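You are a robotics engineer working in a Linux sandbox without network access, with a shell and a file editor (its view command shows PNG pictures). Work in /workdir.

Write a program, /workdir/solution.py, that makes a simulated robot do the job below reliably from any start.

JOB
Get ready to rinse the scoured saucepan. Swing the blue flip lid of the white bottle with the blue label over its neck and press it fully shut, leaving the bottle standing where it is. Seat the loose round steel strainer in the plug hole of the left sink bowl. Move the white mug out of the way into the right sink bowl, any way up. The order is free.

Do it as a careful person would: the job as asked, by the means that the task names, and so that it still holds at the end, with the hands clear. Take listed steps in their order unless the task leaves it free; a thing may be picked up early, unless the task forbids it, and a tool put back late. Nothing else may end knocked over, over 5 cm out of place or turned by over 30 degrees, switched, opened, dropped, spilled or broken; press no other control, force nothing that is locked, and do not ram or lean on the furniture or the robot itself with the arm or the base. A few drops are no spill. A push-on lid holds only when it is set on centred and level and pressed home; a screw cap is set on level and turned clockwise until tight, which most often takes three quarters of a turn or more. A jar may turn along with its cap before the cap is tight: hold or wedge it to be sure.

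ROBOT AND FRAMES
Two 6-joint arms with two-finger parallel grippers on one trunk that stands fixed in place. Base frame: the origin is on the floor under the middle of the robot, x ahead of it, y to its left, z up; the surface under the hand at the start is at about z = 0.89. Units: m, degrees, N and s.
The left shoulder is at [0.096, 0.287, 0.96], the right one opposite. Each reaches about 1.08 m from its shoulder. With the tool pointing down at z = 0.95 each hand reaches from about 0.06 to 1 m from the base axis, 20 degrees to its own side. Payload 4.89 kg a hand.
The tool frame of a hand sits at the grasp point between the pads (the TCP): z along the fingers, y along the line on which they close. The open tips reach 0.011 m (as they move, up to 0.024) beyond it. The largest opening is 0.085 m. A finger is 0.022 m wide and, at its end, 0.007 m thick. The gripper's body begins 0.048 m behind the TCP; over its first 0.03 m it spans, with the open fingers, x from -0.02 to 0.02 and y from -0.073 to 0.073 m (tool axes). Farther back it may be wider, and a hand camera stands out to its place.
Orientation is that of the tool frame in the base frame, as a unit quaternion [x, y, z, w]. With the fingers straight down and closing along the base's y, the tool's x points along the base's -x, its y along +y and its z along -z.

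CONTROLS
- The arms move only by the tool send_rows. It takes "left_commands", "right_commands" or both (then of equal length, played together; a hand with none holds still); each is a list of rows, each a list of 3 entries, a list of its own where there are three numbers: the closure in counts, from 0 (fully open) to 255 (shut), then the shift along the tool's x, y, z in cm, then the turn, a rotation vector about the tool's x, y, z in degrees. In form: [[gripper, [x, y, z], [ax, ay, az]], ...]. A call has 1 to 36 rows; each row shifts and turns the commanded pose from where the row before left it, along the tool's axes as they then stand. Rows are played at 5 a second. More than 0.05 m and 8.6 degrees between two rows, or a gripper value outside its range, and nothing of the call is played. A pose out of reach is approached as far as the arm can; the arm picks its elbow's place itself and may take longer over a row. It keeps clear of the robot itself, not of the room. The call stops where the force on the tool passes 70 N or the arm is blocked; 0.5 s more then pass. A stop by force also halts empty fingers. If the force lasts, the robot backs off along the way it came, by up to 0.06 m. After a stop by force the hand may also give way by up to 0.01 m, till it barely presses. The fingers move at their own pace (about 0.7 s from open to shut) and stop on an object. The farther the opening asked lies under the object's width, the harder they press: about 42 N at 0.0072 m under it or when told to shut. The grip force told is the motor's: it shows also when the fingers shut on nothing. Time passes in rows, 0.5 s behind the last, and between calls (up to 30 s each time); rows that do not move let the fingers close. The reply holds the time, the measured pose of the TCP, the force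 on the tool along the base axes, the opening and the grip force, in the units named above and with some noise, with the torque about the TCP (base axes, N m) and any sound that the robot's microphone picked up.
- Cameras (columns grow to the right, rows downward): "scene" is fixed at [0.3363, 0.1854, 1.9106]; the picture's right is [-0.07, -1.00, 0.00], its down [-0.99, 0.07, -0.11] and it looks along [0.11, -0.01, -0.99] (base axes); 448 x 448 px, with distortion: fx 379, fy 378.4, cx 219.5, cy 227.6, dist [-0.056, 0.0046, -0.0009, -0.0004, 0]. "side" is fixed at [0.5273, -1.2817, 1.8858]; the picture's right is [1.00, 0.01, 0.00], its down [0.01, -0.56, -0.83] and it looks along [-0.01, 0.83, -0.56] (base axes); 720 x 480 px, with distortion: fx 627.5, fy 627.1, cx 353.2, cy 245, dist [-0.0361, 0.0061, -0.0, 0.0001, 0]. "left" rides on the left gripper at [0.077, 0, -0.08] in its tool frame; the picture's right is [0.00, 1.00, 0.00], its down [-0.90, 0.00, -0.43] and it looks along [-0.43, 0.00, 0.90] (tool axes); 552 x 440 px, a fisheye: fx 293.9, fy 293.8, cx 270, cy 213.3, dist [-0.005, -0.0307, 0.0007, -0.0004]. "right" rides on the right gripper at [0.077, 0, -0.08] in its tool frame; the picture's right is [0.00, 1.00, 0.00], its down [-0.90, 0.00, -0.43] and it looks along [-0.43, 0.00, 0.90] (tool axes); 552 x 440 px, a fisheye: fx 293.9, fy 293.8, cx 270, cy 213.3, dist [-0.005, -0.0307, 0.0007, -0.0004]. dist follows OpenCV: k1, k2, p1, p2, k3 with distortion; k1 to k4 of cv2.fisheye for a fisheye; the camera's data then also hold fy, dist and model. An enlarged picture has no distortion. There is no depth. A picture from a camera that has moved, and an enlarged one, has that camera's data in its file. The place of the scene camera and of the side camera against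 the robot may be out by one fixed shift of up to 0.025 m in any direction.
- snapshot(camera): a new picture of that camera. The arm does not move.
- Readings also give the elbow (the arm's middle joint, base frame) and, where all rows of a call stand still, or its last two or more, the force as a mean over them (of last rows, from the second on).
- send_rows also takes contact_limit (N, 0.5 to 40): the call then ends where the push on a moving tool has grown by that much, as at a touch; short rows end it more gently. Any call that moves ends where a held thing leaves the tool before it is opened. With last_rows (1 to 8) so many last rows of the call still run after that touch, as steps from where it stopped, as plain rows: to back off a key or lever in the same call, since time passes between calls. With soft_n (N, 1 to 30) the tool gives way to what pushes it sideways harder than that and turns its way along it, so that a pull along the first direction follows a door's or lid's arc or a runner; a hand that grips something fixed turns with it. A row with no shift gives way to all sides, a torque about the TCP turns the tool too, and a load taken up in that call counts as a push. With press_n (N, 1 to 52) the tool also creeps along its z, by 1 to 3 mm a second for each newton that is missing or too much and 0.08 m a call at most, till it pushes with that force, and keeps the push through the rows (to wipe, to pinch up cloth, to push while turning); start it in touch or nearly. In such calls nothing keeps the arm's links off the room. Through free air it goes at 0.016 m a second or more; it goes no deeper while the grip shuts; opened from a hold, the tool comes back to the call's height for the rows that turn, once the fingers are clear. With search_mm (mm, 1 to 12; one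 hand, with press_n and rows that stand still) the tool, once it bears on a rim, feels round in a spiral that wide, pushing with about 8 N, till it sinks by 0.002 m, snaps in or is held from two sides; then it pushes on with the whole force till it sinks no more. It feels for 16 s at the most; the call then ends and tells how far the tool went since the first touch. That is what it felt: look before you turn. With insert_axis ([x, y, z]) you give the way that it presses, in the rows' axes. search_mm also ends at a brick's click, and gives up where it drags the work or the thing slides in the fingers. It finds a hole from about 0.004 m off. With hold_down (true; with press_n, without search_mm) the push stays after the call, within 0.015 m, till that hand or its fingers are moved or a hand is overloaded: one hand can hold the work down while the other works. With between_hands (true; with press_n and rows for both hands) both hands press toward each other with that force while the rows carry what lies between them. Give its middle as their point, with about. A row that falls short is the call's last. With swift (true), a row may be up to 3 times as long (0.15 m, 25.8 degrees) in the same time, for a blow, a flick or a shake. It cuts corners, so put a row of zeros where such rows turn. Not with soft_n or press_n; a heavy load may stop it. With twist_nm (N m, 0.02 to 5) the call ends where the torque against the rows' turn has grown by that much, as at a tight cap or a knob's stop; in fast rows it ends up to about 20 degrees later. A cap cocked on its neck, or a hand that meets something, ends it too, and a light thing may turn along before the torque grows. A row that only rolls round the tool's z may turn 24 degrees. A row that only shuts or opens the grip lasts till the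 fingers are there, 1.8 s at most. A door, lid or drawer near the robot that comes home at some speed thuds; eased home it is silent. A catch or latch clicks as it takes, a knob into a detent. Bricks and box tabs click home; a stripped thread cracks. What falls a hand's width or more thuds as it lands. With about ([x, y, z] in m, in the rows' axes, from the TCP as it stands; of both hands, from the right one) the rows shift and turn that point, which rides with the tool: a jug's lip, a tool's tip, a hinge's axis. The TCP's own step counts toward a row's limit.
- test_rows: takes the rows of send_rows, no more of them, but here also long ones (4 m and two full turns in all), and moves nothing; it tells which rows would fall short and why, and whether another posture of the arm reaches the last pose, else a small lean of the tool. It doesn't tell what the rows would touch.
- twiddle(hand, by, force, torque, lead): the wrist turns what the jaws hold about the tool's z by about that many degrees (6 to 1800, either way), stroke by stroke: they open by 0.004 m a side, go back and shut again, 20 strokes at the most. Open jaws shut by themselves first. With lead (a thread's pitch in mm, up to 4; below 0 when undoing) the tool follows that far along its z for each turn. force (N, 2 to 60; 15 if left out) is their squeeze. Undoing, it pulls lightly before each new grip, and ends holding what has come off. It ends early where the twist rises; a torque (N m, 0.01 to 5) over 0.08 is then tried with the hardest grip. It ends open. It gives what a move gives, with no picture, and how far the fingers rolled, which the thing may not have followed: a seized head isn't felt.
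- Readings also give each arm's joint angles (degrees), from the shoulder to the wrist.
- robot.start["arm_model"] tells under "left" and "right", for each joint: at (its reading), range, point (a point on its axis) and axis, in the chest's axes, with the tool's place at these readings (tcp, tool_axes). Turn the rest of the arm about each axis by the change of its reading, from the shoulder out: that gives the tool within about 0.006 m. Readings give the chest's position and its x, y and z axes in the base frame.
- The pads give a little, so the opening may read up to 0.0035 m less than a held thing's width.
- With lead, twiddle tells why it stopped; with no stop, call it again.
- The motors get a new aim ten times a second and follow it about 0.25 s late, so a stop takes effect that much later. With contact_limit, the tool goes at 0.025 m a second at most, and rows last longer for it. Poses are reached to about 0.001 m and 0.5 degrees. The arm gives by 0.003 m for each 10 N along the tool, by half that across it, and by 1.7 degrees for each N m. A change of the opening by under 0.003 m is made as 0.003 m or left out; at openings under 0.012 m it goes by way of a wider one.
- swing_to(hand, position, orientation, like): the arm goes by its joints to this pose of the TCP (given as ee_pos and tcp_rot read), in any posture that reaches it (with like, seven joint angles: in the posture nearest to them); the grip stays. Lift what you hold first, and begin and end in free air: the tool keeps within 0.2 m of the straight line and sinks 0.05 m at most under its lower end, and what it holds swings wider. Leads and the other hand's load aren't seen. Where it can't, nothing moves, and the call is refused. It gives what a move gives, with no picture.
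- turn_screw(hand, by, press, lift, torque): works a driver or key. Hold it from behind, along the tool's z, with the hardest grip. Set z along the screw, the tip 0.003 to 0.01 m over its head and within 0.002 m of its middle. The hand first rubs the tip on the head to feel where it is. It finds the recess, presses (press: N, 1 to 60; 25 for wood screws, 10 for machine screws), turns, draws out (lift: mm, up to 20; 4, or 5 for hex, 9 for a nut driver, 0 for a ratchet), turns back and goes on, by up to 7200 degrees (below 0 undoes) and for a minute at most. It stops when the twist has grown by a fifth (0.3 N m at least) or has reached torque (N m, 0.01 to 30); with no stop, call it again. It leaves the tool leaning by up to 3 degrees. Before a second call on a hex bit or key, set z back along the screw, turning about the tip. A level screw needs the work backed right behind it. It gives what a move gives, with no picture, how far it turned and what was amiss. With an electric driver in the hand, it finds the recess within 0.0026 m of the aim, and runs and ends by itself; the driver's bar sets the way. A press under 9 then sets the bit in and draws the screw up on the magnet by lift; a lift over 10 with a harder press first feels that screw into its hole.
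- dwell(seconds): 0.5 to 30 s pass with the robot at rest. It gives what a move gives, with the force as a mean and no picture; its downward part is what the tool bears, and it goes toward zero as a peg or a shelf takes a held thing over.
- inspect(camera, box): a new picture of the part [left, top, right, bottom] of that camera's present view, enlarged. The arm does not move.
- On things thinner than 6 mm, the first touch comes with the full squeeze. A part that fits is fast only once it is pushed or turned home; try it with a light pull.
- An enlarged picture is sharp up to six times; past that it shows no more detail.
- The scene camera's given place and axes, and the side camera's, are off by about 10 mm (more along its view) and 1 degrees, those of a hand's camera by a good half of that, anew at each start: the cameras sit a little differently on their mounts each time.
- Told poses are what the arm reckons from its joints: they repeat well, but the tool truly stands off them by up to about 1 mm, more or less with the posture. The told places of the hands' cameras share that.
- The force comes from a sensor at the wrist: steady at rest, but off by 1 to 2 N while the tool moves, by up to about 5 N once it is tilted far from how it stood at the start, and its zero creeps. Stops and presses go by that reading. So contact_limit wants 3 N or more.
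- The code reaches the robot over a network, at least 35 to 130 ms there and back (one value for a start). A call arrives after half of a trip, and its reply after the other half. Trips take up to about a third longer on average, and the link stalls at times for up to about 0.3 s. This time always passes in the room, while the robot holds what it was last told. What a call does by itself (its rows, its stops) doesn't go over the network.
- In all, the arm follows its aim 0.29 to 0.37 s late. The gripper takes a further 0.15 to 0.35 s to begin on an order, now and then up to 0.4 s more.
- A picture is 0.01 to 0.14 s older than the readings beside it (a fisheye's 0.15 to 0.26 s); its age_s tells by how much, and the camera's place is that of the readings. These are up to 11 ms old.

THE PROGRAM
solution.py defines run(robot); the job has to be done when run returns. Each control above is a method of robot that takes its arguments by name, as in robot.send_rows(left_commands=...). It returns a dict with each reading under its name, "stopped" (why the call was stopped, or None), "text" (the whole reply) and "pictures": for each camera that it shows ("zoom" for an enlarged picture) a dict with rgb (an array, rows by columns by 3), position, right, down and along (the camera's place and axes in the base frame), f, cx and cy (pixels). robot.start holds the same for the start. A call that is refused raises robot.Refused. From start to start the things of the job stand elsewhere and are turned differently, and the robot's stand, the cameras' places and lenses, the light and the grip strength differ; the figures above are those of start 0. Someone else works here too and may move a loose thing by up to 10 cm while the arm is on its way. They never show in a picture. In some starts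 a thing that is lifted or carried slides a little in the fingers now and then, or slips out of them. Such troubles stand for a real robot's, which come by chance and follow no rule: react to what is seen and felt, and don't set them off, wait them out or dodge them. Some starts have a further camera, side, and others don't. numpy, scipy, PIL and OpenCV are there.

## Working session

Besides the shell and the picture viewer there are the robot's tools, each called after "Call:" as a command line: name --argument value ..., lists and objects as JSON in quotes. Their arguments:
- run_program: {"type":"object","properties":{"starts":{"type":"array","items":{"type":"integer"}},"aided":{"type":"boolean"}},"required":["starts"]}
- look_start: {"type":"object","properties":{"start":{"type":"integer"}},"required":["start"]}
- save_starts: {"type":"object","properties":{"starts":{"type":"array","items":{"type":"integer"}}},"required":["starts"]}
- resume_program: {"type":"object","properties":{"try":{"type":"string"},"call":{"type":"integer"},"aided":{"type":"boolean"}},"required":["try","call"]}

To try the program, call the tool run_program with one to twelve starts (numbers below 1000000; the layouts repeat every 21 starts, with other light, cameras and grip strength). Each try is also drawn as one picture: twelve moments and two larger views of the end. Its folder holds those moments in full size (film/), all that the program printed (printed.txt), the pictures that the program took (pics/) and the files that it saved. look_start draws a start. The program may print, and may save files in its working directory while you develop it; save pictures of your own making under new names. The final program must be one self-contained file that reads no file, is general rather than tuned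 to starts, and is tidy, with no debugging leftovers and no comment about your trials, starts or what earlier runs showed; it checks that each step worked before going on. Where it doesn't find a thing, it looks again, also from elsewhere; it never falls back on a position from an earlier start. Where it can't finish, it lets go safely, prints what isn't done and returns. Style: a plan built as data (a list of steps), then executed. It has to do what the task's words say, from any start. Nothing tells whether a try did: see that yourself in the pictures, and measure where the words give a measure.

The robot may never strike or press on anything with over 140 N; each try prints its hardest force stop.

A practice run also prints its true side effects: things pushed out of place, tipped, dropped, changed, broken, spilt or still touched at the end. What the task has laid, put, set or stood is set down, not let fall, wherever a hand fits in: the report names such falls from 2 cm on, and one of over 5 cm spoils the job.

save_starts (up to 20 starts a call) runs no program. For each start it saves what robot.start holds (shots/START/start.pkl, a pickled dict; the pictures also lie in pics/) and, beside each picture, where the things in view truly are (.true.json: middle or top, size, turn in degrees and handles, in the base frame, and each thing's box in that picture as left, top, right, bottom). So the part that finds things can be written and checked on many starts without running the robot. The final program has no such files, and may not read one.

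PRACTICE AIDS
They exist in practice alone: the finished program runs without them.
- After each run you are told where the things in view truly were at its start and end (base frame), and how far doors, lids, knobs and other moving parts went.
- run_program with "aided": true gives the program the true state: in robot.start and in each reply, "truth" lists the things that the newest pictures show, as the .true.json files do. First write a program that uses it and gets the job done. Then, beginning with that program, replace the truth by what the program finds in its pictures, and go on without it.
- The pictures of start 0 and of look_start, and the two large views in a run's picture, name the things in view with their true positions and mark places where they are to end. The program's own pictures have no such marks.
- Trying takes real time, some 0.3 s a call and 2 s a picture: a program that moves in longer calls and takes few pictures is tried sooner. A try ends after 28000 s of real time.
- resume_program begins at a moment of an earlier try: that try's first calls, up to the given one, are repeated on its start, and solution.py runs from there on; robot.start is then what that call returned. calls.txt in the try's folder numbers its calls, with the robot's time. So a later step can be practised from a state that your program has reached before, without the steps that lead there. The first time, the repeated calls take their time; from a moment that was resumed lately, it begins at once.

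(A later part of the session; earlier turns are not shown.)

Call:
run_program --starts '[1000,1001,1002,1003,1004,1005,1006,1007,1008,1009,1010]' --aided false

```text
start 1000: the program ran to its end; ended at 336 s after 206 calls; force stops 0; side effects: none; picture: runs/024_start1000/film.png
truly, at the start (base frame, m): cream cleaner flip lid middle [0.673, 0.02, 0.995], turned to 120.0 degrees (shut 0.0, open 150.0); sink strainer middle [0.325, 0.318, 0.91], turned -90.0 degrees; left plug hole top [0.584, 0.385, 0.749], turned -90.0 degrees; mug middle [0.51, 0.258, 0.813], turned 102.0 degrees; right sink bowl top [0.594, -0.051, 0.773], turned -90.0 degrees; tap spout middle [0.691, 0.194, 0.954], turned to 0.0 degrees (shut 0.0, open 113.0); tap lever middle [0.721, 0.12, 0.988], turned to -0.0 degrees (shut 0.0, open 24.0); sponge middle [0.5, -0.345, 0.916]; tap heat control middle [0.733, 0.131, 0.963], turned to 45.0 degrees (shut 45.0, open -45.0); saucepan middle [0.588, 0.322, 0.818], turned 134.0 degrees; drinking glass middle [0.665, 0.419, 0.829], turned -90.0 degrees; steel scourer middle [0.613, -0.344, 0.915]; washing-up liquid middle [0.715, -0.345, 1.012], turned -15.0 degrees; cream cleaner middle [0.64, 0.02, 0.876], turned -90.0 degrees; soap pump middle [0.801, -0.175, 0.976], slid to -0.0 (shut 0.0, open 0.013)
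truly, at the end (base frame, m): 
truly, parts that move: cream cleaner flip lid turns from 0 (shut) to 150 (open) degrees: 120 at the start, 0 to 120 on the way, -0 at the end; tap spout turns from 0 (shut) to 113 (open) degrees: 0 at the start, 0 to 0 on the way, 0 at the end; tap lever turns from 0 (shut) to 24 (open) degrees: -0 at the start, -0 to -0 on the way, -0 at the end; tap heat control turns from 45 (shut) to -45 (open) degrees: 45 at the start, 45 to 45 on the way, 45 at the end; soap pump slides from 0 (shut) to 13 (open) mm: -0 at the start, -0 to -0 on the way, -0 at the end; left sink cupboard door turns from 0 (shut) to 80 (open) degrees: 0 at the start, 0 to 0 on the way, 0 at the end; right sink cupboard door turns from 0 (shut) to 108 (open) degrees: 0 at the start, 0 to 0 on the way, 0 at the end
All done.

start 1001: the program ran to its end; ended at 350 s after 212 calls; force stops 0; side effects: none; picture: runs/024_start1001/film.png
truly, at the start (base frame, m): cream cleaner flip lid middle [0.623, 0.07, 0.995], turned to 120.0 degrees (shut 0.0, open 150.0); sink strainer middle [0.275, 0.368, 0.91], turned -90.0 degrees; left plug hole top [0.534, 0.435, 0.749], turned -90.0 degrees; mug middle [0.46, 0.308, 0.813], turned 102.0 degrees; right sink bowl top [0.544, -0.001, 0.773], turned -90.0 degrees; tap lever middle [0.671, 0.17, 0.988], turned to -0.0 degrees (shut 0.0, open 24.0); cream cleaner middle [0.59, 0.07, 0.876], turned -90.0 degrees; tap heat control middle [0.683, 0.181, 0.963], turned to 45.0 degrees (shut 45.0, open -45.0); tap spout middle [0.641, 0.244, 0.954], turned to 0.0 degrees (shut 0.0, open 113.0); drinking glass middle [0.615, 0.469, 0.829], turned -90.0 degrees; saucepan middle [0.538, 0.372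, 0.818], turned 134.0 degrees; soap pump middle [0.751, -0.125, 0.976], slid to -0.0 (shut 0.0, open 0.013); sponge middle [0.45, -0.295, 0.916]; washing-up liquid middle [0.665, -0.295, 1.012], turned -15.0 degrees; steel scourer middle [0.563, -0.294, 0.915]
truly, at the end (base frame, m): cream cleaner flip lid middle [0.59, 0.07, 0.983], turned to -0.0 degrees (shut 0.0, open 150.0); sink strainer middle [0.532, 0.435, 0.759], turned -45.0 degrees; left plug hole top [0.534, 0.435, 0.749], turned -90.0 degrees; mug middle [0.487, 0.059, 0.814], turned 72.0 degrees; right sink bowl top [0.544, -0.001, 0.773], turned -90.0 degrees; tap lever middle [0.671, 0.17, 0.988], turned to -0.0 degrees (shut 0.0, open 24.0); tap spout middle [0.641, 0.244, 0.954], turned to 0.0 degrees (shut 0.0, open 113.0); tap heat control middle [0.683, 0.181, 0.963], turned to 45.0 degrees (shut 45.0, open -45.0); cream cleaner middle [0.59, 0.07, 0.876], turned -90.0 degrees; sponge middle [0.45, -0.295, 0.916]; steel scourer middle [0.563, -0.294, 0.915]; saucepan middle [0.538, 0.372, 0.818], turned 134.0 degrees; dish rack middle [0.678, -0.59, 0.966], turned -90.0 degrees; washing-up liquid middle [0.665, -0.295, 1.012], turned -15.0 degrees; drip tray middle [0.678, -0.59, 0.906], turned -90.0 degrees; soap pump middle [0.751, -0.125, 0.976], slid to -0.0 (shut 0.0, open 0.013)
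truly, parts that move: cream cleaner flip lid turns from 0 (shut) to 150 (open) degrees: 120 at the start, -0 to 120 on the way, -0 at the end; tap lever turns from 0 (shut) to 24 (open) degrees: -0 at the start, -0 to -0 on the way, -0 at the end; tap heat control turns from 45 (shut) to -45 (open) degrees: 45 at the start, 45 to 45 on the way, 45 at the end; tap spout turns from 0 (shut) to 113 (open) degrees: 0 at the start, 0 to 0 on the way, 0 at the end; soap pump slides from 0 (shut) to 13 (open) mm: -0 at the start, -0 to -0 on the way, -0 at the end; left sink cupboard door turns from 0 (shut) to 80 (open) degrees: 0 at the start, 0 to 0 on the way, 0 at the end
All done.

start 1002: the program ran to its end; ended at 338 s after 207 calls; force stops 0; side effects: none; picture: runs/024_start1002/film.png
truly, at the start (base frame, m): cream cleaner flip lid middle [0.673, 0.02, 0.995], turned to 120.0 degrees (shut 0.0, open 150.0); sink strainer middle [0.325, 0.318, 0.91], turned -90.0 degrees; left plug hole top [0.584, 0.385, 0.749], turned -90.0 degrees; mug middle [0.51, 0.258, 0.813], turned 102.0 degrees; right sink bowl top [0.594, -0.051, 0.773], turned -90.0 degrees; sponge middle [0.5, -0.345, 0.916]; steel scourer middle [0.613, -0.344, 0.915]; tap spout middle [0.691, 0.194, 0.954], turned to 0.0 degrees (shut 0.0, open 113.0); dish rack middle [0.728, -0.64, 0.966], turned -90.0 degrees; washing-up liquid middle [0.715, -0.345, 1.012], turned -15.0 degrees; drinking glass middle [0.665, 0.419, 0.829], turned -90.0 degrees; saucepan middle [0.588, 0.322, 0.818], turned 134.0 degrees
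truly, at the end (base frame, m): cream cleaner flip lid middle [0.64, 0.02, 0.983], turned to -0.0 degrees (shut 0.0, open 150.0); sink strainer middle [0.583, 0.385, 0.759], turned -88.0 degrees; left plug hole top [0.584, 0.385, 0.749], turned -90.0 degrees; mug middle [0.512, 0.024, 0.814], turned 103.0 degrees; right sink bowl top [0.594, -0.051, 0.773], turned -90.0 degrees; tap spout middle [0.691, 0.194, 0.954], turned to 0.0 degrees (shut 0.0, open 113.0); tap lever middle [0.721, 0.12, 0.988], turned to -0.0 degrees (shut 0.0, open 24.0); sponge middle [0.5, -0.345, 0.916]; tap heat control middle [0.733, 0.131, 0.963], turned to 45.0 degrees (shut 45.0, open -45.0); cream cleaner middle [0.64, 0.02, 0.876], turned -90.0 degrees; saucepan middle [0.588, 0.322, 0.818], turned 134.0 degrees; dishwasher program dial middle [0.305, -0.61, 0.777], turned to 0.0 degrees (shut 0.0, open 240.0); steel scourer middle [0.613, -0.344, 0.915]; washing-up liquid middle [0.715, -0.345, 1.012], turned -15.0 degrees
truly, parts that move: cream cleaner flip lid turns from 0 (shut) to 150 (open) degrees: 120 at the start, -0 to 120 on the way, -0 at the end; tap spout turns from 0 (shut) to 113 (open) degrees: 0 at the start, 0 to 0 on the way, 0 at the end; tap lever turns from 0 (shut) to 24 (open) degrees: -0 at the start, -0 to -0 on the way, -0 at the end; tap heat control turns from 45 (shut) to -45 (open) degrees: 45 at the start, 45 to 45 on the way, 45 at the end; soap pump slides from 0 (shut) to 13 (open) mm: -0 at the start, -0 to -0 on the way, -0 at the end; left sink cupboard door turns from 0 (shut) to 80 (open) degrees: 0 at the start, 0 to 0 on the way, 0 at the end; right sink cupboard door turns from 0 (shut) to 108 (open) degrees: 0 at the start, 0 to 0 on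 the way, 0 at the end; lamp switch turns from -8 (shut) to 8 (open) degrees: 8 at the start, 8 to 8 on the way, 8 at the end
All done.

start 1003: the program ran to its end; ended at 331 s after 208 calls; force stops 0; side effects: none; picture: runs/024_start1003/film.png
truly, at the start (base frame, m): cream cleaner flip lid middle [0.673, 0.02, 0.995], turned to 120.0 degrees (shut 0.0, open 150.0); sink strainer middle [0.325, 0.318, 0.91], turned -90.0 degrees; left plug hole top [0.584, 0.385, 0.749], turned -90.0 degrees; mug middle [0.51, 0.258, 0.813], turned 102.0 degrees; right sink bowl top [0.594, -0.051, 0.773], turned -90.0 degrees; sponge middle [0.5, -0.345, 0.916]; steel scourer middle [0.613, -0.344, 0.915]; cream cleaner middle [0.64, 0.02, 0.876], turned -90.0 degrees; tap lever middle [0.721, 0.12, 0.988], turned to -0.0 degrees (shut 0.0, open 24.0); washing-up liquid middle [0.715, -0.345, 1.012], turned -15.0 degrees; tap spout middle [0.691, 0.194, 0.954], turned to 0.0 degrees (shut 0.0, open 113.0); soap pump middle [0.801, -0.175, 0.976], slid to -0.0 (shut 0.0, open 0.013); tap heat control middle [0.733, 0.131, 0.963], turned to 45.0 degrees (shut 45.0, open -45.0); saucepan middle [0.588, 0.322, 0.818], turned 134.0 degrees
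truly, at the end (base frame, m): cream cleaner flip lid middle [0.64, 0.02, 0.983], turned to -0.0 degrees (shut 0.0, open 150.0); sink strainer middle [0.584, 0.385, 0.759], turned -88.0 degrees; left plug hole top [0.584, 0.385, 0.749], turned -90.0 degrees; mug middle [0.535, 0.008, 0.814], turned 76.0 degrees; right sink bowl top [0.594, -0.051, 0.773], turned -90.0 degrees; tap spout middle [0.691, 0.194, 0.954], turned to 0.0 degrees (shut 0.0, open 113.0); tap lever middle [0.721, 0.12, 0.988], turned to -0.0 degrees (shut 0.0, open 24.0); sponge middle [0.5, -0.345, 0.916]; tap heat control middle [0.733, 0.131, 0.963], turned to 45.0 degrees (shut 45.0, open -45.0); cream cleaner middle [0.64, 0.02, 0.876], turned -90.0 degrees; saucepan middle [0.588, 0.322, 0.818], turned 134.0 degrees; dishwasher program dial middle [0.305, -0.61, 0.777], turned to 0.0 degrees (shut 0.0, open 240.0); steel scourer middle [0.613, -0.344, 0.915]; washing-up liquid middle [0.715, -0.345, 1.012], turned -15.0 degrees
truly, parts that move: cream cleaner flip lid turns from 0 (shut) to 150 (open) degrees: 120 at the start, -0 to 120 on the way, -0 at the end; tap lever turns from 0 (shut) to 24 (open) degrees: -0 at the start, -0 to -0 on the way, -0 at the end; tap spout turns from 0 (shut) to 113 (open) degrees: 0 at the start, 0 to 0 on the way, 0 at the end; soap pump slides from 0 (shut) to 13 (open) mm: -0 at the start, -0 to -0 on the way, -0 at the end; tap heat control turns from 45 (shut) to -45 (open) degrees: 45 at the start, 45 to 45 on the way, 45 at the end; left sink cupboard door turns from 0 (shut) to 80 (open) degrees: 0 at the start, 0 to 0 on the way, 0 at the end; right sink cupboard door turns from 0 (shut) to 108 (open) degrees: 0 at the start, 0 to 0 on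 the way, 0 at the end; dishwasher program dial turns from 0 (shut) to 240 (open) degrees: 0 at the start, 0 to 0 on the way, 0 at the end
All done.

start 1004: the program ran to its end; ended at 383 s after 234 calls; force stops 0; side effects: none; picture: runs/024_start1004/film.png
truly, at the start (base frame, m): cream cleaner flip lid middle [0.673, 0.02, 0.995], turned to 120.0 degrees (shut 0.0, open 150.0); sink strainer middle [0.325, 0.318, 0.91], turned -90.0 degrees; left plug hole top [0.584, 0.385, 0.749], turned -90.0 degrees; mug middle [0.51, 0.258, 0.813], turned 102.0 degrees; right sink bowl top [0.594, -0.051, 0.773], turned -90.0 degrees; tap spout middle [0.691, 0.194, 0.954], turned to 0.0 degrees (shut 0.0, open 113.0); drinking glass middle [0.665, 0.419, 0.829], turned -90.0 degrees; sponge middle [0.5, -0.345, 0.916]; saucepan middle [0.588, 0.322, 0.818], turned 134.0 degrees; tap lever middle [0.721, 0.12, 0.988], turned to -0.0 degrees (shut 0.0, open 24.0); steel scourer middle [0.613, -0.344, 0.915]; tap heat control middle [0.733, 0.131, 0.963], turned to 45.0 degrees (shut 45.0, open -45.0); washing-up liquid middle [0.715, -0.345, 1.012], turned -15.0 degrees; dish rack middle [0.728, -0.64, 0.966], turned -90.0 degrees
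truly, at the end (base frame, m): cream cleaner flip lid middle [0.64, 0.02, 0.983], turned to -0.0 degrees (shut 0.0, open 150.0); sink strainer middle [0.584, 0.385, 0.759], turned -90.0 degrees; left plug hole top [0.584, 0.385, 0.749], turned -90.0 degrees; mug middle [0.514, 0.026, 0.814], turned 103.0 degrees; right sink bowl top [0.594, -0.051, 0.773], turned -90.0 degrees; tap spout middle [0.691, 0.194, 0.954], turned to 0.0 degrees (shut 0.0, open 113.0); tap lever middle [0.721, 0.12, 0.988], turned to -0.0 degrees (shut 0.0, open 24.0); sponge middle [0.5, -0.345, 0.916]; tap heat control middle [0.733, 0.131, 0.963], turned to 45.0 degrees (shut 45.0, open -45.0); cream cleaner middle [0.64, 0.02, 0.876], turned -90.0 degrees; saucepan middle [0.588, 0.322, 0.818], turned 134.0 degrees; dishwasher program dial middle [0.305, -0.61, 0.777], turned to 0.0 degrees (shut 0.0, open 240.0); steel scourer middle [0.613, -0.344, 0.915]; washing-up liquid middle [0.715, -0.345, 1.012], turned -15.0 degrees
truly, parts that move: cream cleaner flip lid turns from 0 (shut) to 150 (open) degrees: 120 at the start, -0 to 120 on the way, -0 at the end; tap spout turns from 0 (shut) to 113 (open) degrees: 0 at the start, 0 to 0 on the way, 0 at the end; tap lever turns from 0 (shut) to 24 (open) degrees: -0 at the start, -0 to -0 on the way, -0 at the end; tap heat control turns from 45 (shut) to -45 (open) degrees: 45 at the start, 45 to 45 on the way, 45 at the end; dishwasher program dial turns from 0 (shut) to 240 (open) degrees: 0 at the start, 0 to 0 on the way, 0 at the end; soap pump slides from 0 (shut) to 13 (open) mm: -0 at the start, -0 to -0 on the way, -0 at the end; left sink cupboard door turns from 0 (shut) to 80 (open) degrees: 0 at the start, 0 to 0 on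 the way, 0 at the end; right sink cupboard door turns from 0 (shut) to 108 (open) degrees: 0 at the start, 0 to 0 on the way, 0 at the end
move the mug into the right bowl: the jaws missed the mug
All done.

start 1005: the program ran to its end; ended at 589 s after 344 calls; force stops 0; side effects: none; picture: runs/024_start1005/film.png
truly, at the start (base frame, m): cream cleaner flip lid middle [0.623, 0.07, 0.995], turned to 120.0 degrees (shut 0.0, open 150.0); sink strainer middle [0.275, 0.368, 0.91], turned -90.0 degrees; mug middle [0.46, 0.308, 0.813], turned 102.0 degrees; right sink bowl top [0.544, -0.001, 0.773], turned -90.0 degrees; tap spout middle [0.641, 0.244, 0.954], turned to 0.0 degrees (shut 0.0, open 113.0); tap lever middle [0.671, 0.17, 0.988], turned to -0.0 degrees (shut 0.0, open 24.0); cream cleaner middle [0.59, 0.07, 0.876], turned -90.0 degrees; sponge middle [0.45, -0.295, 0.916]
truly, at the end (base frame, m): cream cleaner flip lid middle [0.59, 0.07, 0.983], turned to -0.0 degrees (shut 0.0, open 150.0); sink strainer middle [0.533, 0.434, 0.759], turned -41.0 degrees; left plug hole top [0.534, 0.435, 0.749], turned -90.0 degrees; mug middle [0.453, 0.328, 0.814], turned -58.0 degrees; right sink bowl top [0.544, -0.001, 0.773], turned -90.0 degrees; tap lever middle [0.671, 0.17, 0.988], turned to -0.0 degrees (shut 0.0, open 24.0); tap spout middle [0.641, 0.244, 0.954], turned to 0.0 degrees (shut 0.0, open 113.0); tap heat control middle [0.683, 0.181, 0.963], turned to 45.0 degrees (shut 45.0, open -45.0); cream cleaner middle [0.59, 0.07, 0.876], turned -90.0 degrees; sponge middle [0.45, -0.295, 0.916]; steel scourer middle [0.563, -0.294, 0.915]; saucepan middle [0.539, 0.374, 0.818], turned 135.0 degrees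; dish rack middle [0.678, -0.59, 0.966], turned -90.0 degrees; washing-up liquid middle [0.665, -0.295, 1.012], turned -15.0 degrees; drip tray middle [0.678, -0.59, 0.906], turned -90.0 degrees; soap pump middle [0.751, -0.125, 0.976], slid to -0.0 (shut 0.0, open 0.013)
truly, parts that move: cream cleaner flip lid turns from 0 (shut) to 150 (open) degrees: 120 at the start, -0 to 120 on the way, -0 at the end; tap spout turns from 0 (shut) to 113 (open) degrees: 0 at the start, 0 to 0 on the way, 0 at the end; tap lever turns from 0 (shut) to 24 (open) degrees: -0 at the start, -0 to -0 on the way, -0 at the end; tap heat control turns from 45 (shut) to -45 (open) degrees: 45 at the start, 45 to 45 on the way, 45 at the end; soap pump slides from 0 (shut) to 13 (open) mm: -0 at the start, -0 to -0 on the way, -0 at the end; left sink cupboard door turns from 0 (shut) to 80 (open) degrees: 0 at the start, 0 to 0 on the way, 0 at the end
move the mug into the right bowl: stopped in row 10 (left hand): the held thing left the tool; the commanded pose is now the measured one
move the mug into the right bowl: the jaws missed the mug
move the mug into the right bowl: the mug is not where it was
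move the mug into the right bowl: the jaws missed the mug
move the mug into the right bowl: the jaws missed the mug
move the mug into the right bowl: the jaws missed the mug
move the mug into the right bowl: the jaws missed the mug
Not done: move the mug into the right bowl

start 1006: the program ran to its end; ended at 344 s after 207 calls; force stops 0; side effects: none; picture: runs/024_start1006/film.png
truly, at the start (base frame, m): cream cleaner flip lid middle [0.673, 0.02, 0.995], turned to 120.0 degrees (shut 0.0, open 150.0); sink strainer middle [0.325, 0.318, 0.91], turned -90.0 degrees; left plug hole top [0.584, 0.385, 0.749], turned -90.0 degrees; mug middle [0.51, 0.258, 0.813], turned 102.0 degrees; right sink bowl top [0.594, -0.051, 0.773], turned -90.0 degrees; tap spout middle [0.691, 0.194, 0.954], turned to 0.0 degrees (shut 0.0, open 113.0); tap lever middle [0.721, 0.12, 0.988], turned to -0.0 degrees (shut 0.0, open 24.0); tap heat control middle [0.733, 0.131, 0.963], turned to 45.0 degrees (shut 45.0, open -45.0); sponge middle [0.5, -0.345, 0.916]; saucepan middle [0.588, 0.322, 0.818], turned 134.0 degrees
truly, at the end (base frame, m): cream cleaner flip lid middle [0.64, 0.02, 0.983], turned to -0.0 degrees (shut 0.0, open 150.0); sink strainer middle [0.584, 0.384, 0.759], turned -89.0 degrees; left plug hole top [0.584, 0.385, 0.749], turned -90.0 degrees; mug middle [0.512, 0.024, 0.814], turned 106.0 degrees; right sink bowl top [0.594, -0.051, 0.773], turned -90.0 degrees; tap spout middle [0.691, 0.194, 0.954], turned to 0.0 degrees (shut 0.0, open 113.0); tap lever middle [0.721, 0.12, 0.988], turned to -0.0 degrees (shut 0.0, open 24.0); sponge middle [0.5, -0.345, 0.916]; tap heat control middle [0.733, 0.131, 0.963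], turned to 45.0 degrees (shut 45.0, open -45.0); cream cleaner middle [0.64, 0.02, 0.876], turned -90.0 degrees; saucepan middle [0.588, 0.322, 0.818], turned 134.0 degrees; dishwasher program dial middle [0.305, -0.61, 0.777], turned to 0.0 degrees (shut 0.0, open 240.0); steel scourer middle [0.613, -0.344, 0.915]; washing-up liquid middle [0.715, -0.345, 1.012], turned -15.0 degrees
truly, parts that move: cream cleaner flip lid turns from 0 (shut) to 150 (open) degrees: 120 at the start, -0 to 120 on the way, -0 at the end; tap spout turns from 0 (shut) to 113 (open) degrees: 0 at the start, 0 to 0 on the way, 0 at the end; tap lever turns from 0 (shut) to 24 (open) degrees: -0 at the start, -0 to -0 on the way, -0 at the end; tap heat control turns from 45 (shut) to -45 (open) degrees: 45 at the start, 45 to 45 on the way, 45 at the end; dishwasher program dial turns from 0 (shut) to 240 (open) degrees: 0 at the start, 0 to 0 on the way, 0 at the end; soap pump slides from 0 (shut) to 13 (open) mm: -0 at the start, -0 to -0 on the way, -0 at the end; left sink cupboard door turns from 0 (shut) to 80 (open) degrees: 0 at the start, 0 to 0 on the way, 0 at the end
All done.

start 1007: the program ran to its end; ended at 337 s after 207 calls; force stops 0; side effects: none; picture: runs/024_start1007/film.png
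truly, at the start (base frame, m): cream cleaner flip lid middle [0.673, 0.02, 0.995], turned to 120.0 degrees (shut 0.0, open 150.0); sink strainer middle [0.325, 0.318, 0.91], turned -90.0 degrees; left plug hole top [0.584, 0.385, 0.749], turned -90.0 degrees; mug middle [0.51, 0.258, 0.813], turned 102.0 degrees; right sink bowl top [0.594, -0.051, 0.773], turned -90.0 degrees; sponge middle [0.5, -0.345, 0.916]; tap spout middle [0.691, 0.194, 0.954], turned to 0.0 degrees (shut 0.0, open 113.0); cream cleaner middle [0.64, 0.02, 0.876], turned -90.0 degrees; steel scourer middle [0.613, -0.344, 0.915]; tap lever middle [0.721, 0.12, 0.988], turned to -0.0 degrees (shut 0.0, open 24.0); washing-up liquid middle [0.715, -0.345, 1.012], turned -15.0 degrees; soap pump middle [0.801, -0.175, 0.976], slid to -0.0 (shut 0.0, open 0.013); tap heat control middle [0.733, 0.131, 0.963], turned to 45.0 degrees (shut 45.0, open -45.0); saucepan middle [0.588, 0.322, 0.818], turned 134.0 degrees
truly, at the end (base frame, m): 
truly, parts that move: cream cleaner flip lid turns from 0 (shut) to 150 (open) degrees: 120 at the start, -0 to 120 on the way, -0 at the end; tap spout turns from 0 (shut) to 113 (open) degrees: 0 at the start, 0 to 0 on the way, 0 at the end; tap lever turns from 0 (shut) to 24 (open) degrees: -0 at the start, -0 to -0 on the way, -0 at the end; soap pump slides from 0 (shut) to 13 (open) mm: -0 at the start, -0 to -0 on the way, -0 at the end; tap heat control turns from 45 (shut) to -45 (open) degrees: 45 at the start, 45 to 45 on the way, 45 at the end; left sink cupboard door turns from 0 (shut) to 80 (open) degrees: 0 at the start, 0 to 0 on the way, 0 at the end
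All done.

start 1008: the program ran to its end; ended at 342 s after 208 calls; force stops 0; side effects: none; picture: runs/024_start1008/film.png
truly, at the start (base frame, m): cream cleaner flip lid middle [0.673, 0.02, 0.995], turned to 120.0 degrees (shut 0.0, open 150.0); sink strainer middle [0.328, 0.373, 0.91], turned -173.0 degrees; left plug hole top [0.584, 0.385, 0.749], turned -90.0 degrees; mug middle [0.51, 0.258, 0.813], turned 102.0 degrees; right sink bowl top [0.594, -0.051, 0.773], turned -90.0 degrees; cream cleaner middle [0.64, 0.02, 0.876], turned -90.0 degrees; sponge middle [0.5, -0.345, 0.916]; tap lever middle [0.721, 0.12, 0.988], turned to -0.0 degrees (shut 0.0, open 24.0); tap spout middle [0.691, 0.194, 0.954], turned to 0.0 degrees (shut 0.0, open 113.0); steel scourer middle [0.613, -0.344, 0.915]; soap pump middle [0.801, -0.175, 0.976], slid to -0.0 (shut 0.0, open 0.013); tap heat control middle [0.733, 0.131, 0.963], turned to 45.0 degrees (shut 45.0, open -45.0); washing-up liquid middle [0.715, -0.345, 1.012], turned -15.0 degrees; saucepan middle [0.588, 0.322, 0.818], turned 134.0 degrees
truly, at the end (base frame, m): cream cleaner flip lid middle [0.64, 0.02, 0.983], turned to -0.0 degrees (shut 0.0, open 150.0); sink strainer middle [0.584, 0.384, 0.759], turned -158.0 degrees; left plug hole top [0.584, 0.385, 0.749], turned -90.0 degrees; mug middle [0.513, 0.026, 0.814], turned 103.0 degrees; right sink bowl top [0.594, -0.051, 0.773], turned -90.0 degrees; tap spout middle [0.691, 0.194, 0.954], turned to 0.0 degrees (shut 0.0, open 113.0); tap lever middle [0.721, 0.12, 0.988], turned to -0.0 degrees (shut 0.0, open 24.0); sponge middle [0.5, -0.345, 0.916]; tap heat control middle [0.733, 0.131, 0.963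], turned to 45.0 degrees (shut 45.0, open -45.0); cream cleaner middle [0.64, 0.02, 0.876], turned -90.0 degrees; saucepan middle [0.588, 0.322, 0.818], turned 134.0 degrees; dishwasher program dial middle [0.305, -0.61, 0.777], turned to 0.0 degrees (shut 0.0, open 240.0); steel scourer middle [0.613, -0.344, 0.915]; washing-up liquid middle [0.715, -0.345, 1.012], turned -15.0 degrees
truly, parts that move: cream cleaner flip lid turns from 0 (shut) to 150 (open) degrees: 120 at the start, -0 to 120 on the way, -0 at the end; tap lever turns from 0 (shut) to 24 (open) degrees: -0 at the start, -0 to -0 on the way, -0 at the end; tap spout turns from 0 (shut) to 113 (open) degrees: 0 at the start, 0 to 0 on the way, 0 at the end; soap pump slides from 0 (shut) to 13 (open) mm: -0 at the start, -0 to -0 on the way, -0 at the end; tap heat control turns from 45 (shut) to -45 (open) degrees: 45 at the start, 45 to 45 on the way, 45 at the end; left sink cupboard door turns from 0 (shut) to 80 (open) degrees: 0 at the start, 0 to 0 on the way, 0 at the end; right sink cupboard door turns from 0 (shut) to 108 (open) degrees: 0 at the start, 0 to 0 on the way, 0 at the end; dishwasher program dial turns from 0 (shut) to 240 (open) degrees: 0 at the start, 0 to 0 on the way, 0 at the end
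All done.

start 1009: the program ran to its end; ended at 339 s after 208 calls; force stops 0; side effects: none; picture: runs/024_start1009/film.png
truly, at the start (base frame, m): cream cleaner flip lid middle [0.623, 0.02, 0.995], turned to 120.0 degrees (shut 0.0, open 150.0); sink strainer middle [0.275, 0.244, 0.91], turned -6.0 degrees; left plug hole top [0.534, 0.385, 0.749], turned -90.0 degrees; mug middle [0.46, 0.258, 0.813], turned 102.0 degrees; right sink bowl top [0.544, -0.051, 0.773], turned -90.0 degrees; tap spout middle [0.641, 0.194, 0.954], turned to 0.0 degrees (shut 0.0, open 113.0); tap lever middle [0.671, 0.12, 0.988], turned to -0.0 degrees (shut 0.0, open 24.0); tap heat control middle [0.683, 0.131, 0.963], turned to 45.0 degrees (shut 45.0, open -45.0); drinking glass middle [0.615, 0.419, 0.829], turned -90.0 degrees; saucepan middle [0.538, 0.322, 0.818], turned 134.0 degrees; sponge middle [0.45, -0.345, 0.916]; cream cleaner middle [0.59, 0.02, 0.876], turned -90.0 degrees
truly, at the end (base frame, m): 
truly, parts that move: cream cleaner flip lid turns from 0 (shut) to 150 (open) degrees: 120 at the start, -0 to 120 on the way, -0 at the end; tap spout turns from 0 (shut) to 113 (open) degrees: 0 at the start, 0 to 0 on the way, 0 at the end; tap lever turns from 0 (shut) to 24 (open) degrees: -0 at the start, -0 to -0 on the way, -0 at the end; tap heat control turns from 45 (shut) to -45 (open) degrees: 45 at the start, 45 to 45 on the way, 45 at the end; soap pump slides from 0 (shut) to 13 (open) mm: -0 at the start, -0 to -0 on the way, -0 at the end; left sink cupboard door turns from 0 (shut) to 80 (open) degrees: 0 at the start, 0 to 0 on the way, 0 at the end
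All done.

start 1010: the program ran to its end; ended at 334 s after 213 calls; force stops 0; side effects: none; picture: runs/024_start1010/film.png
truly, at the start (base frame, m): cream cleaner flip lid middle [0.623, 0.02, 0.995], turned to 120.0 degrees (shut 0.0, open 150.0); sink strainer middle [0.275, 0.318, 0.91], turned -90.0 degrees; mug middle [0.46, 0.258, 0.813], turned 102.0 degrees; right sink bowl top [0.544, -0.051, 0.773], turned -90.0 degrees; tap lever middle [0.671, 0.12, 0.988], turned to -0.0 degrees (shut 0.0, open 24.0); cream cleaner middle [0.59, 0.02, 0.876], turned -90.0 degrees; soap pump middle [0.751, -0.175, 0.976], slid to -0.0 (shut 0.0, open 0.013); sponge middle [0.45, -0.345, 0.916]; tap heat control middle [0.683, 0.131, 0.963], turned to 45.0 degrees (shut 45.0, open -45.0); tap spout middle [0.641, 0.194, 0.954], turned to 0.0 degrees (shut 0.0, open 113.0); washing-up liquid middle [0.665, -0.345, 1.012], turned -15.0 degrees; steel scourer middle [0.563, -0.344, 0.915]; saucepan middle [0.538, 0.322, 0.818], turned 134.0 degrees
truly, at the end (base frame, m): cream cleaner flip lid middle [0.59, 0.02, 0.983], turned to -0.0 degrees (shut 0.0, open 150.0); sink strainer middle [0.534, 0.383, 0.759], turned -45.0 degrees; left plug hole top [0.534, 0.385, 0.749], turned -90.0 degrees; mug middle [0.463, 0.025, 0.814], turned 102.0 degrees; right sink bowl top [0.544, -0.051, 0.773], turned -90.0 degrees; tap lever middle [0.671, 0.12, 0.988], turned to -0.0 degrees (shut 0.0, open 24.0); tap spout middle [0.641, 0.194, 0.954], turned to 0.0 degrees (shut 0.0, open 113.0); tap heat control middle [0.683, 0.131, 0.963], turned to 45.0 degrees (shut 45.0, open -45.0); sponge middle [0.45, -0.345, 0.916]; cream cleaner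 middle [0.59, 0.02, 0.876], turned -90.0 degrees; steel scourer middle [0.563, -0.344, 0.915]; saucepan middle [0.538, 0.322, 0.818], turned 134.0 degrees; washing-up liquid middle [0.665, -0.345, 1.012], turned -15.0 degrees; dish rack middle [0.678, -0.64, 0.966], turned -90.0 degrees; drinking glass middle [0.615, 0.419, 0.829], turned -90.0 degrees; drip tray middle [0.678, -0.64, 0.906], turned -90.0 degrees
truly, parts that move: cream cleaner flip lid turns from 0 (shut) to 150 (open) degrees: 120 at the start, -0 to 120 on the way, -0 at the end; tap lever turns from 0 (shut) to 24 (open) degrees: -0 at the start, -0 to -0 on the way, -0 at the end; soap pump slides from 0 (shut) to 13 (open) mm: -0 at the start, -0 to -0 on the way, -0 at the end; tap heat control turns from 45 (shut) to -45 (open) degrees: 45 at the start, 45 to 45 on the way, 45 at the end; tap spout turns from 0 (shut) to 113 (open) degrees: 0 at the start, 0 to 0 on the way, 0 at the end; left sink cupboard door turns from 0 (shut) to 80 (open) degrees: 0 at the start, 0 to 0 on the way, 0 at the end; right sink cupboard door turns from 0 (shut) to 108 (open) degrees: 0 at the start, 0 to 0 on the way, 0 at the end
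All done.
```

```bash
cd /workdir; ls runs | tail -15; cat runs/024_start1005/printed.txt; cat runs/024_start1004/printed.txt; cat dev/src/40_arm.py
```

```text
023_start26
023_start27
023_start32
023_start35
024_start1000
024_start1001
024_start1002
024_start1003
024_start1004
024_start1005
024_start1006
024_start1007
024_start1008
024_start1009
024_start1010
move the mug into the right bowl: stopped in row 10 (left hand): the held thing left the tool; the commanded pose is now the measured one
move the mug into the right bowl: the jaws missed the mug
move the mug into the right bowl: the mug is not where it was
move the mug into the right bowl: the jaws missed the mug
move the mug into the right bowl: the jaws missed the mug
move the mug into the right bowl: the jaws missed the mug
move the mug into the right bowl: the jaws missed the mug
Not done: move the mug into the right bowl
move the mug into the right bowl: the jaws missed the mug
All done.
# ---------------------------------------------------------------- the arm and its camera

class Arm:
    def __init__(self, robot, side):
        self.robot, self.side, self.reply = robot, side, robot.start
        self.opening = min(self.reading("grip_width"), WIDEST)

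    def reading(self, name):
        return self.reply[f"{self.side}_{name}"]

    @property
    def pose(self):
        return tool_pose(np.array(self.reading("ee_pos")), Rotation.from_quat(self.reading("tcp_rot")).as_matrix())

    def row(self, shift=(0, 0, 0), turn=(0, 0, 0)):
        return [round(255 * (1 - self.opening / WIDEST)), [float(v) * 100 for v in shift], [float(v) for v in turn]]

    def rows(self, waypoints, step, turn):
        poses = sampled([self.pose, *waypoints], step, turn)
        axes = tool_axes(poses)
        shifts = np.einsum("nji,nj->ni", axes[:-1], np.diff(poses[:, :3], axis=0))
        turns = Rotation.from_matrix(axes[:-1].swapaxes(1, 2) @ axes[1:]).as_rotvec(degrees=True)
        return [self.row(*pair) for pair in zip(shifts, turns)]

    def send(self, rows, **options):
        """Play the rows; gives why they were stopped, if they were."""
        for first in range(0, len(rows), 36):
            self.reply = self.robot.send_rows(**{f"{self.side}_commands": rows[first:first + 36]}, **options)
            if self.reply["stopped"]:
                break
        return self.reply["stopped"]

    def reaches(self, *waypoints):
        reply = self.robot.test_rows(**{f"{self.side}_commands": self.rows(waypoints, 0.15, 45)})
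        return "fall short" not in reply["text"]

    def go(self, *waypoints, step=0.03):
        stopped = self.send(self.rows(waypoints, step, 7))
        if stopped or np.linalg.norm(self.pose[:3] - waypoints[-1][:3]) > 0.008:
            raise Setback(stopped or "the arm fell short of its aim")

    def feel(self, *waypoints, step=0.002, force=3.5):
        """Move slowly along the waypoints; true if something is in the way, felt twice at the same place."""
        remaining, touched = list(waypoints), None
        for _ in range(6):
            corners = [self.pose, *remaining]
            stopped = self.send(self.rows(remaining, step, 2), contact_limit=force)
            if not stopped and np.linalg.norm(self.pose[:3] - remaining[-1][:3]) < 0.003:
                return False
            if stopped and "as much as was asked" not in stopped:
                raise Setback(stopped)
            if touched is not None and np.linalg.norm(self.pose[:3] - touched) < 0.002:
                break
            touched = self.pose[:3]
            legs = [np.linalg.norm(np.linspace(start, end)[:, :3] - touched, axis=1).min()
                    for start, end in zip(corners, remaining)]
            remaining = remaining[int(np.argmin(legs)):]
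        return True

    def press(self, force, *waypoints):
        """Push along the fingers, on the spot or while moving along waypoints; true if something clicked."""
        stopped = self.send(self.rows(waypoints, 0.003, 2) if waypoints else [self.row()] * 5, press_n=force)
        if stopped:
            raise Setback(stopped)
        return "click" in str(self.reply.get("heard"))

    def back_off(self, distance):
        self.send([self.row((0, 0, -distance / 4))] * 4)

    def jaws(self, opening):
        if abs(opening - self.opening) > 0.001:
            self.opening = opening
            self.send([self.row()] * 3)
        return self.reading("grip_width")


class Camera:
    def __init__(self, arm):
        self.arm, self.correction, self.whole = arm, np.zeros(8), None

    def station(self, place, yaw):
        """The upright tool pose that has the camera over a place, whose z is the tool's height."""
        yaw = np.clip((yaw + 180) % 360 - 180, *YAW_RANGE)
        return np.r_[place + 0.077 * heading(yaw), yaw, 0, 0]

    def view(self, target=None, radius=None, channel=brightness):
        """A picture from where the hand is: the whole view, or enlarged to a ball round a target."""
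        robot, side = self.arm.robot, self.arm.side
        self.arm.reply = robot.dwell(seconds=0.5)
        tool = self.arm.pose
        if target is None:
            self.whole = View(robot.snapshot(camera=side)["pictures"][side], tool, self.correction, channel)
            return self.whole
        whole = self.whole
        whole.correct(self.correction)
        alike = whole.tool[:3] + tool_axes(whole.tool) @ tool_axes(tool).T @ (target - tool[:3])
        size = np.array(whole.shade.shape[::-1])
        half = min(whole.picture["f"] * np.arctan(radius / np.linalg.norm(alike - whole.position)), size.min() / 2 - 1)
        middle = np.clip(whole.pixels(alike), half, size - half - 1)
        box = [int(v) for v in (*(middle - half), *(middle + half))]
        return View(robot.inspect(camera=side, box=box)["pictures"]["zoom"], tool, self.correction, channel)

    def calibrate(self, sightings, hole):
        """Find the correction under which all sightings of a hole, in the camera's axes, agree; gives its place."""
        def misfit(values):
            errors = [values[:8] / np.repeat([0.008, 0.012, 0.004], [3, 3, 2])]
            for view, seen in sightings:
                view.correct(values[:8])
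                error = (np.r_[values[8:], FLOOR_Z] - view.position) @ view.axes - seen
                distance = np.linalg.norm(seen)
                error -= (1 - 2 * HOLE_RADIUS / distance) * (error @ seen) * seen / distance ** 2
                errors.append(error / (0.00015 + 0.0004 * distance))
            return np.concatenate(errors)

        result = least_squares(misfit, np.r_[self.correction, hole[:2]], x_scale=0.001)
        if np.abs(result.fun[8:]).max() > 8:
            raise Setback("the views of the plug hole disagree")
        self.correction = result.x[:8]
        return np.r_[result.x[8:], FLOOR_Z]
```

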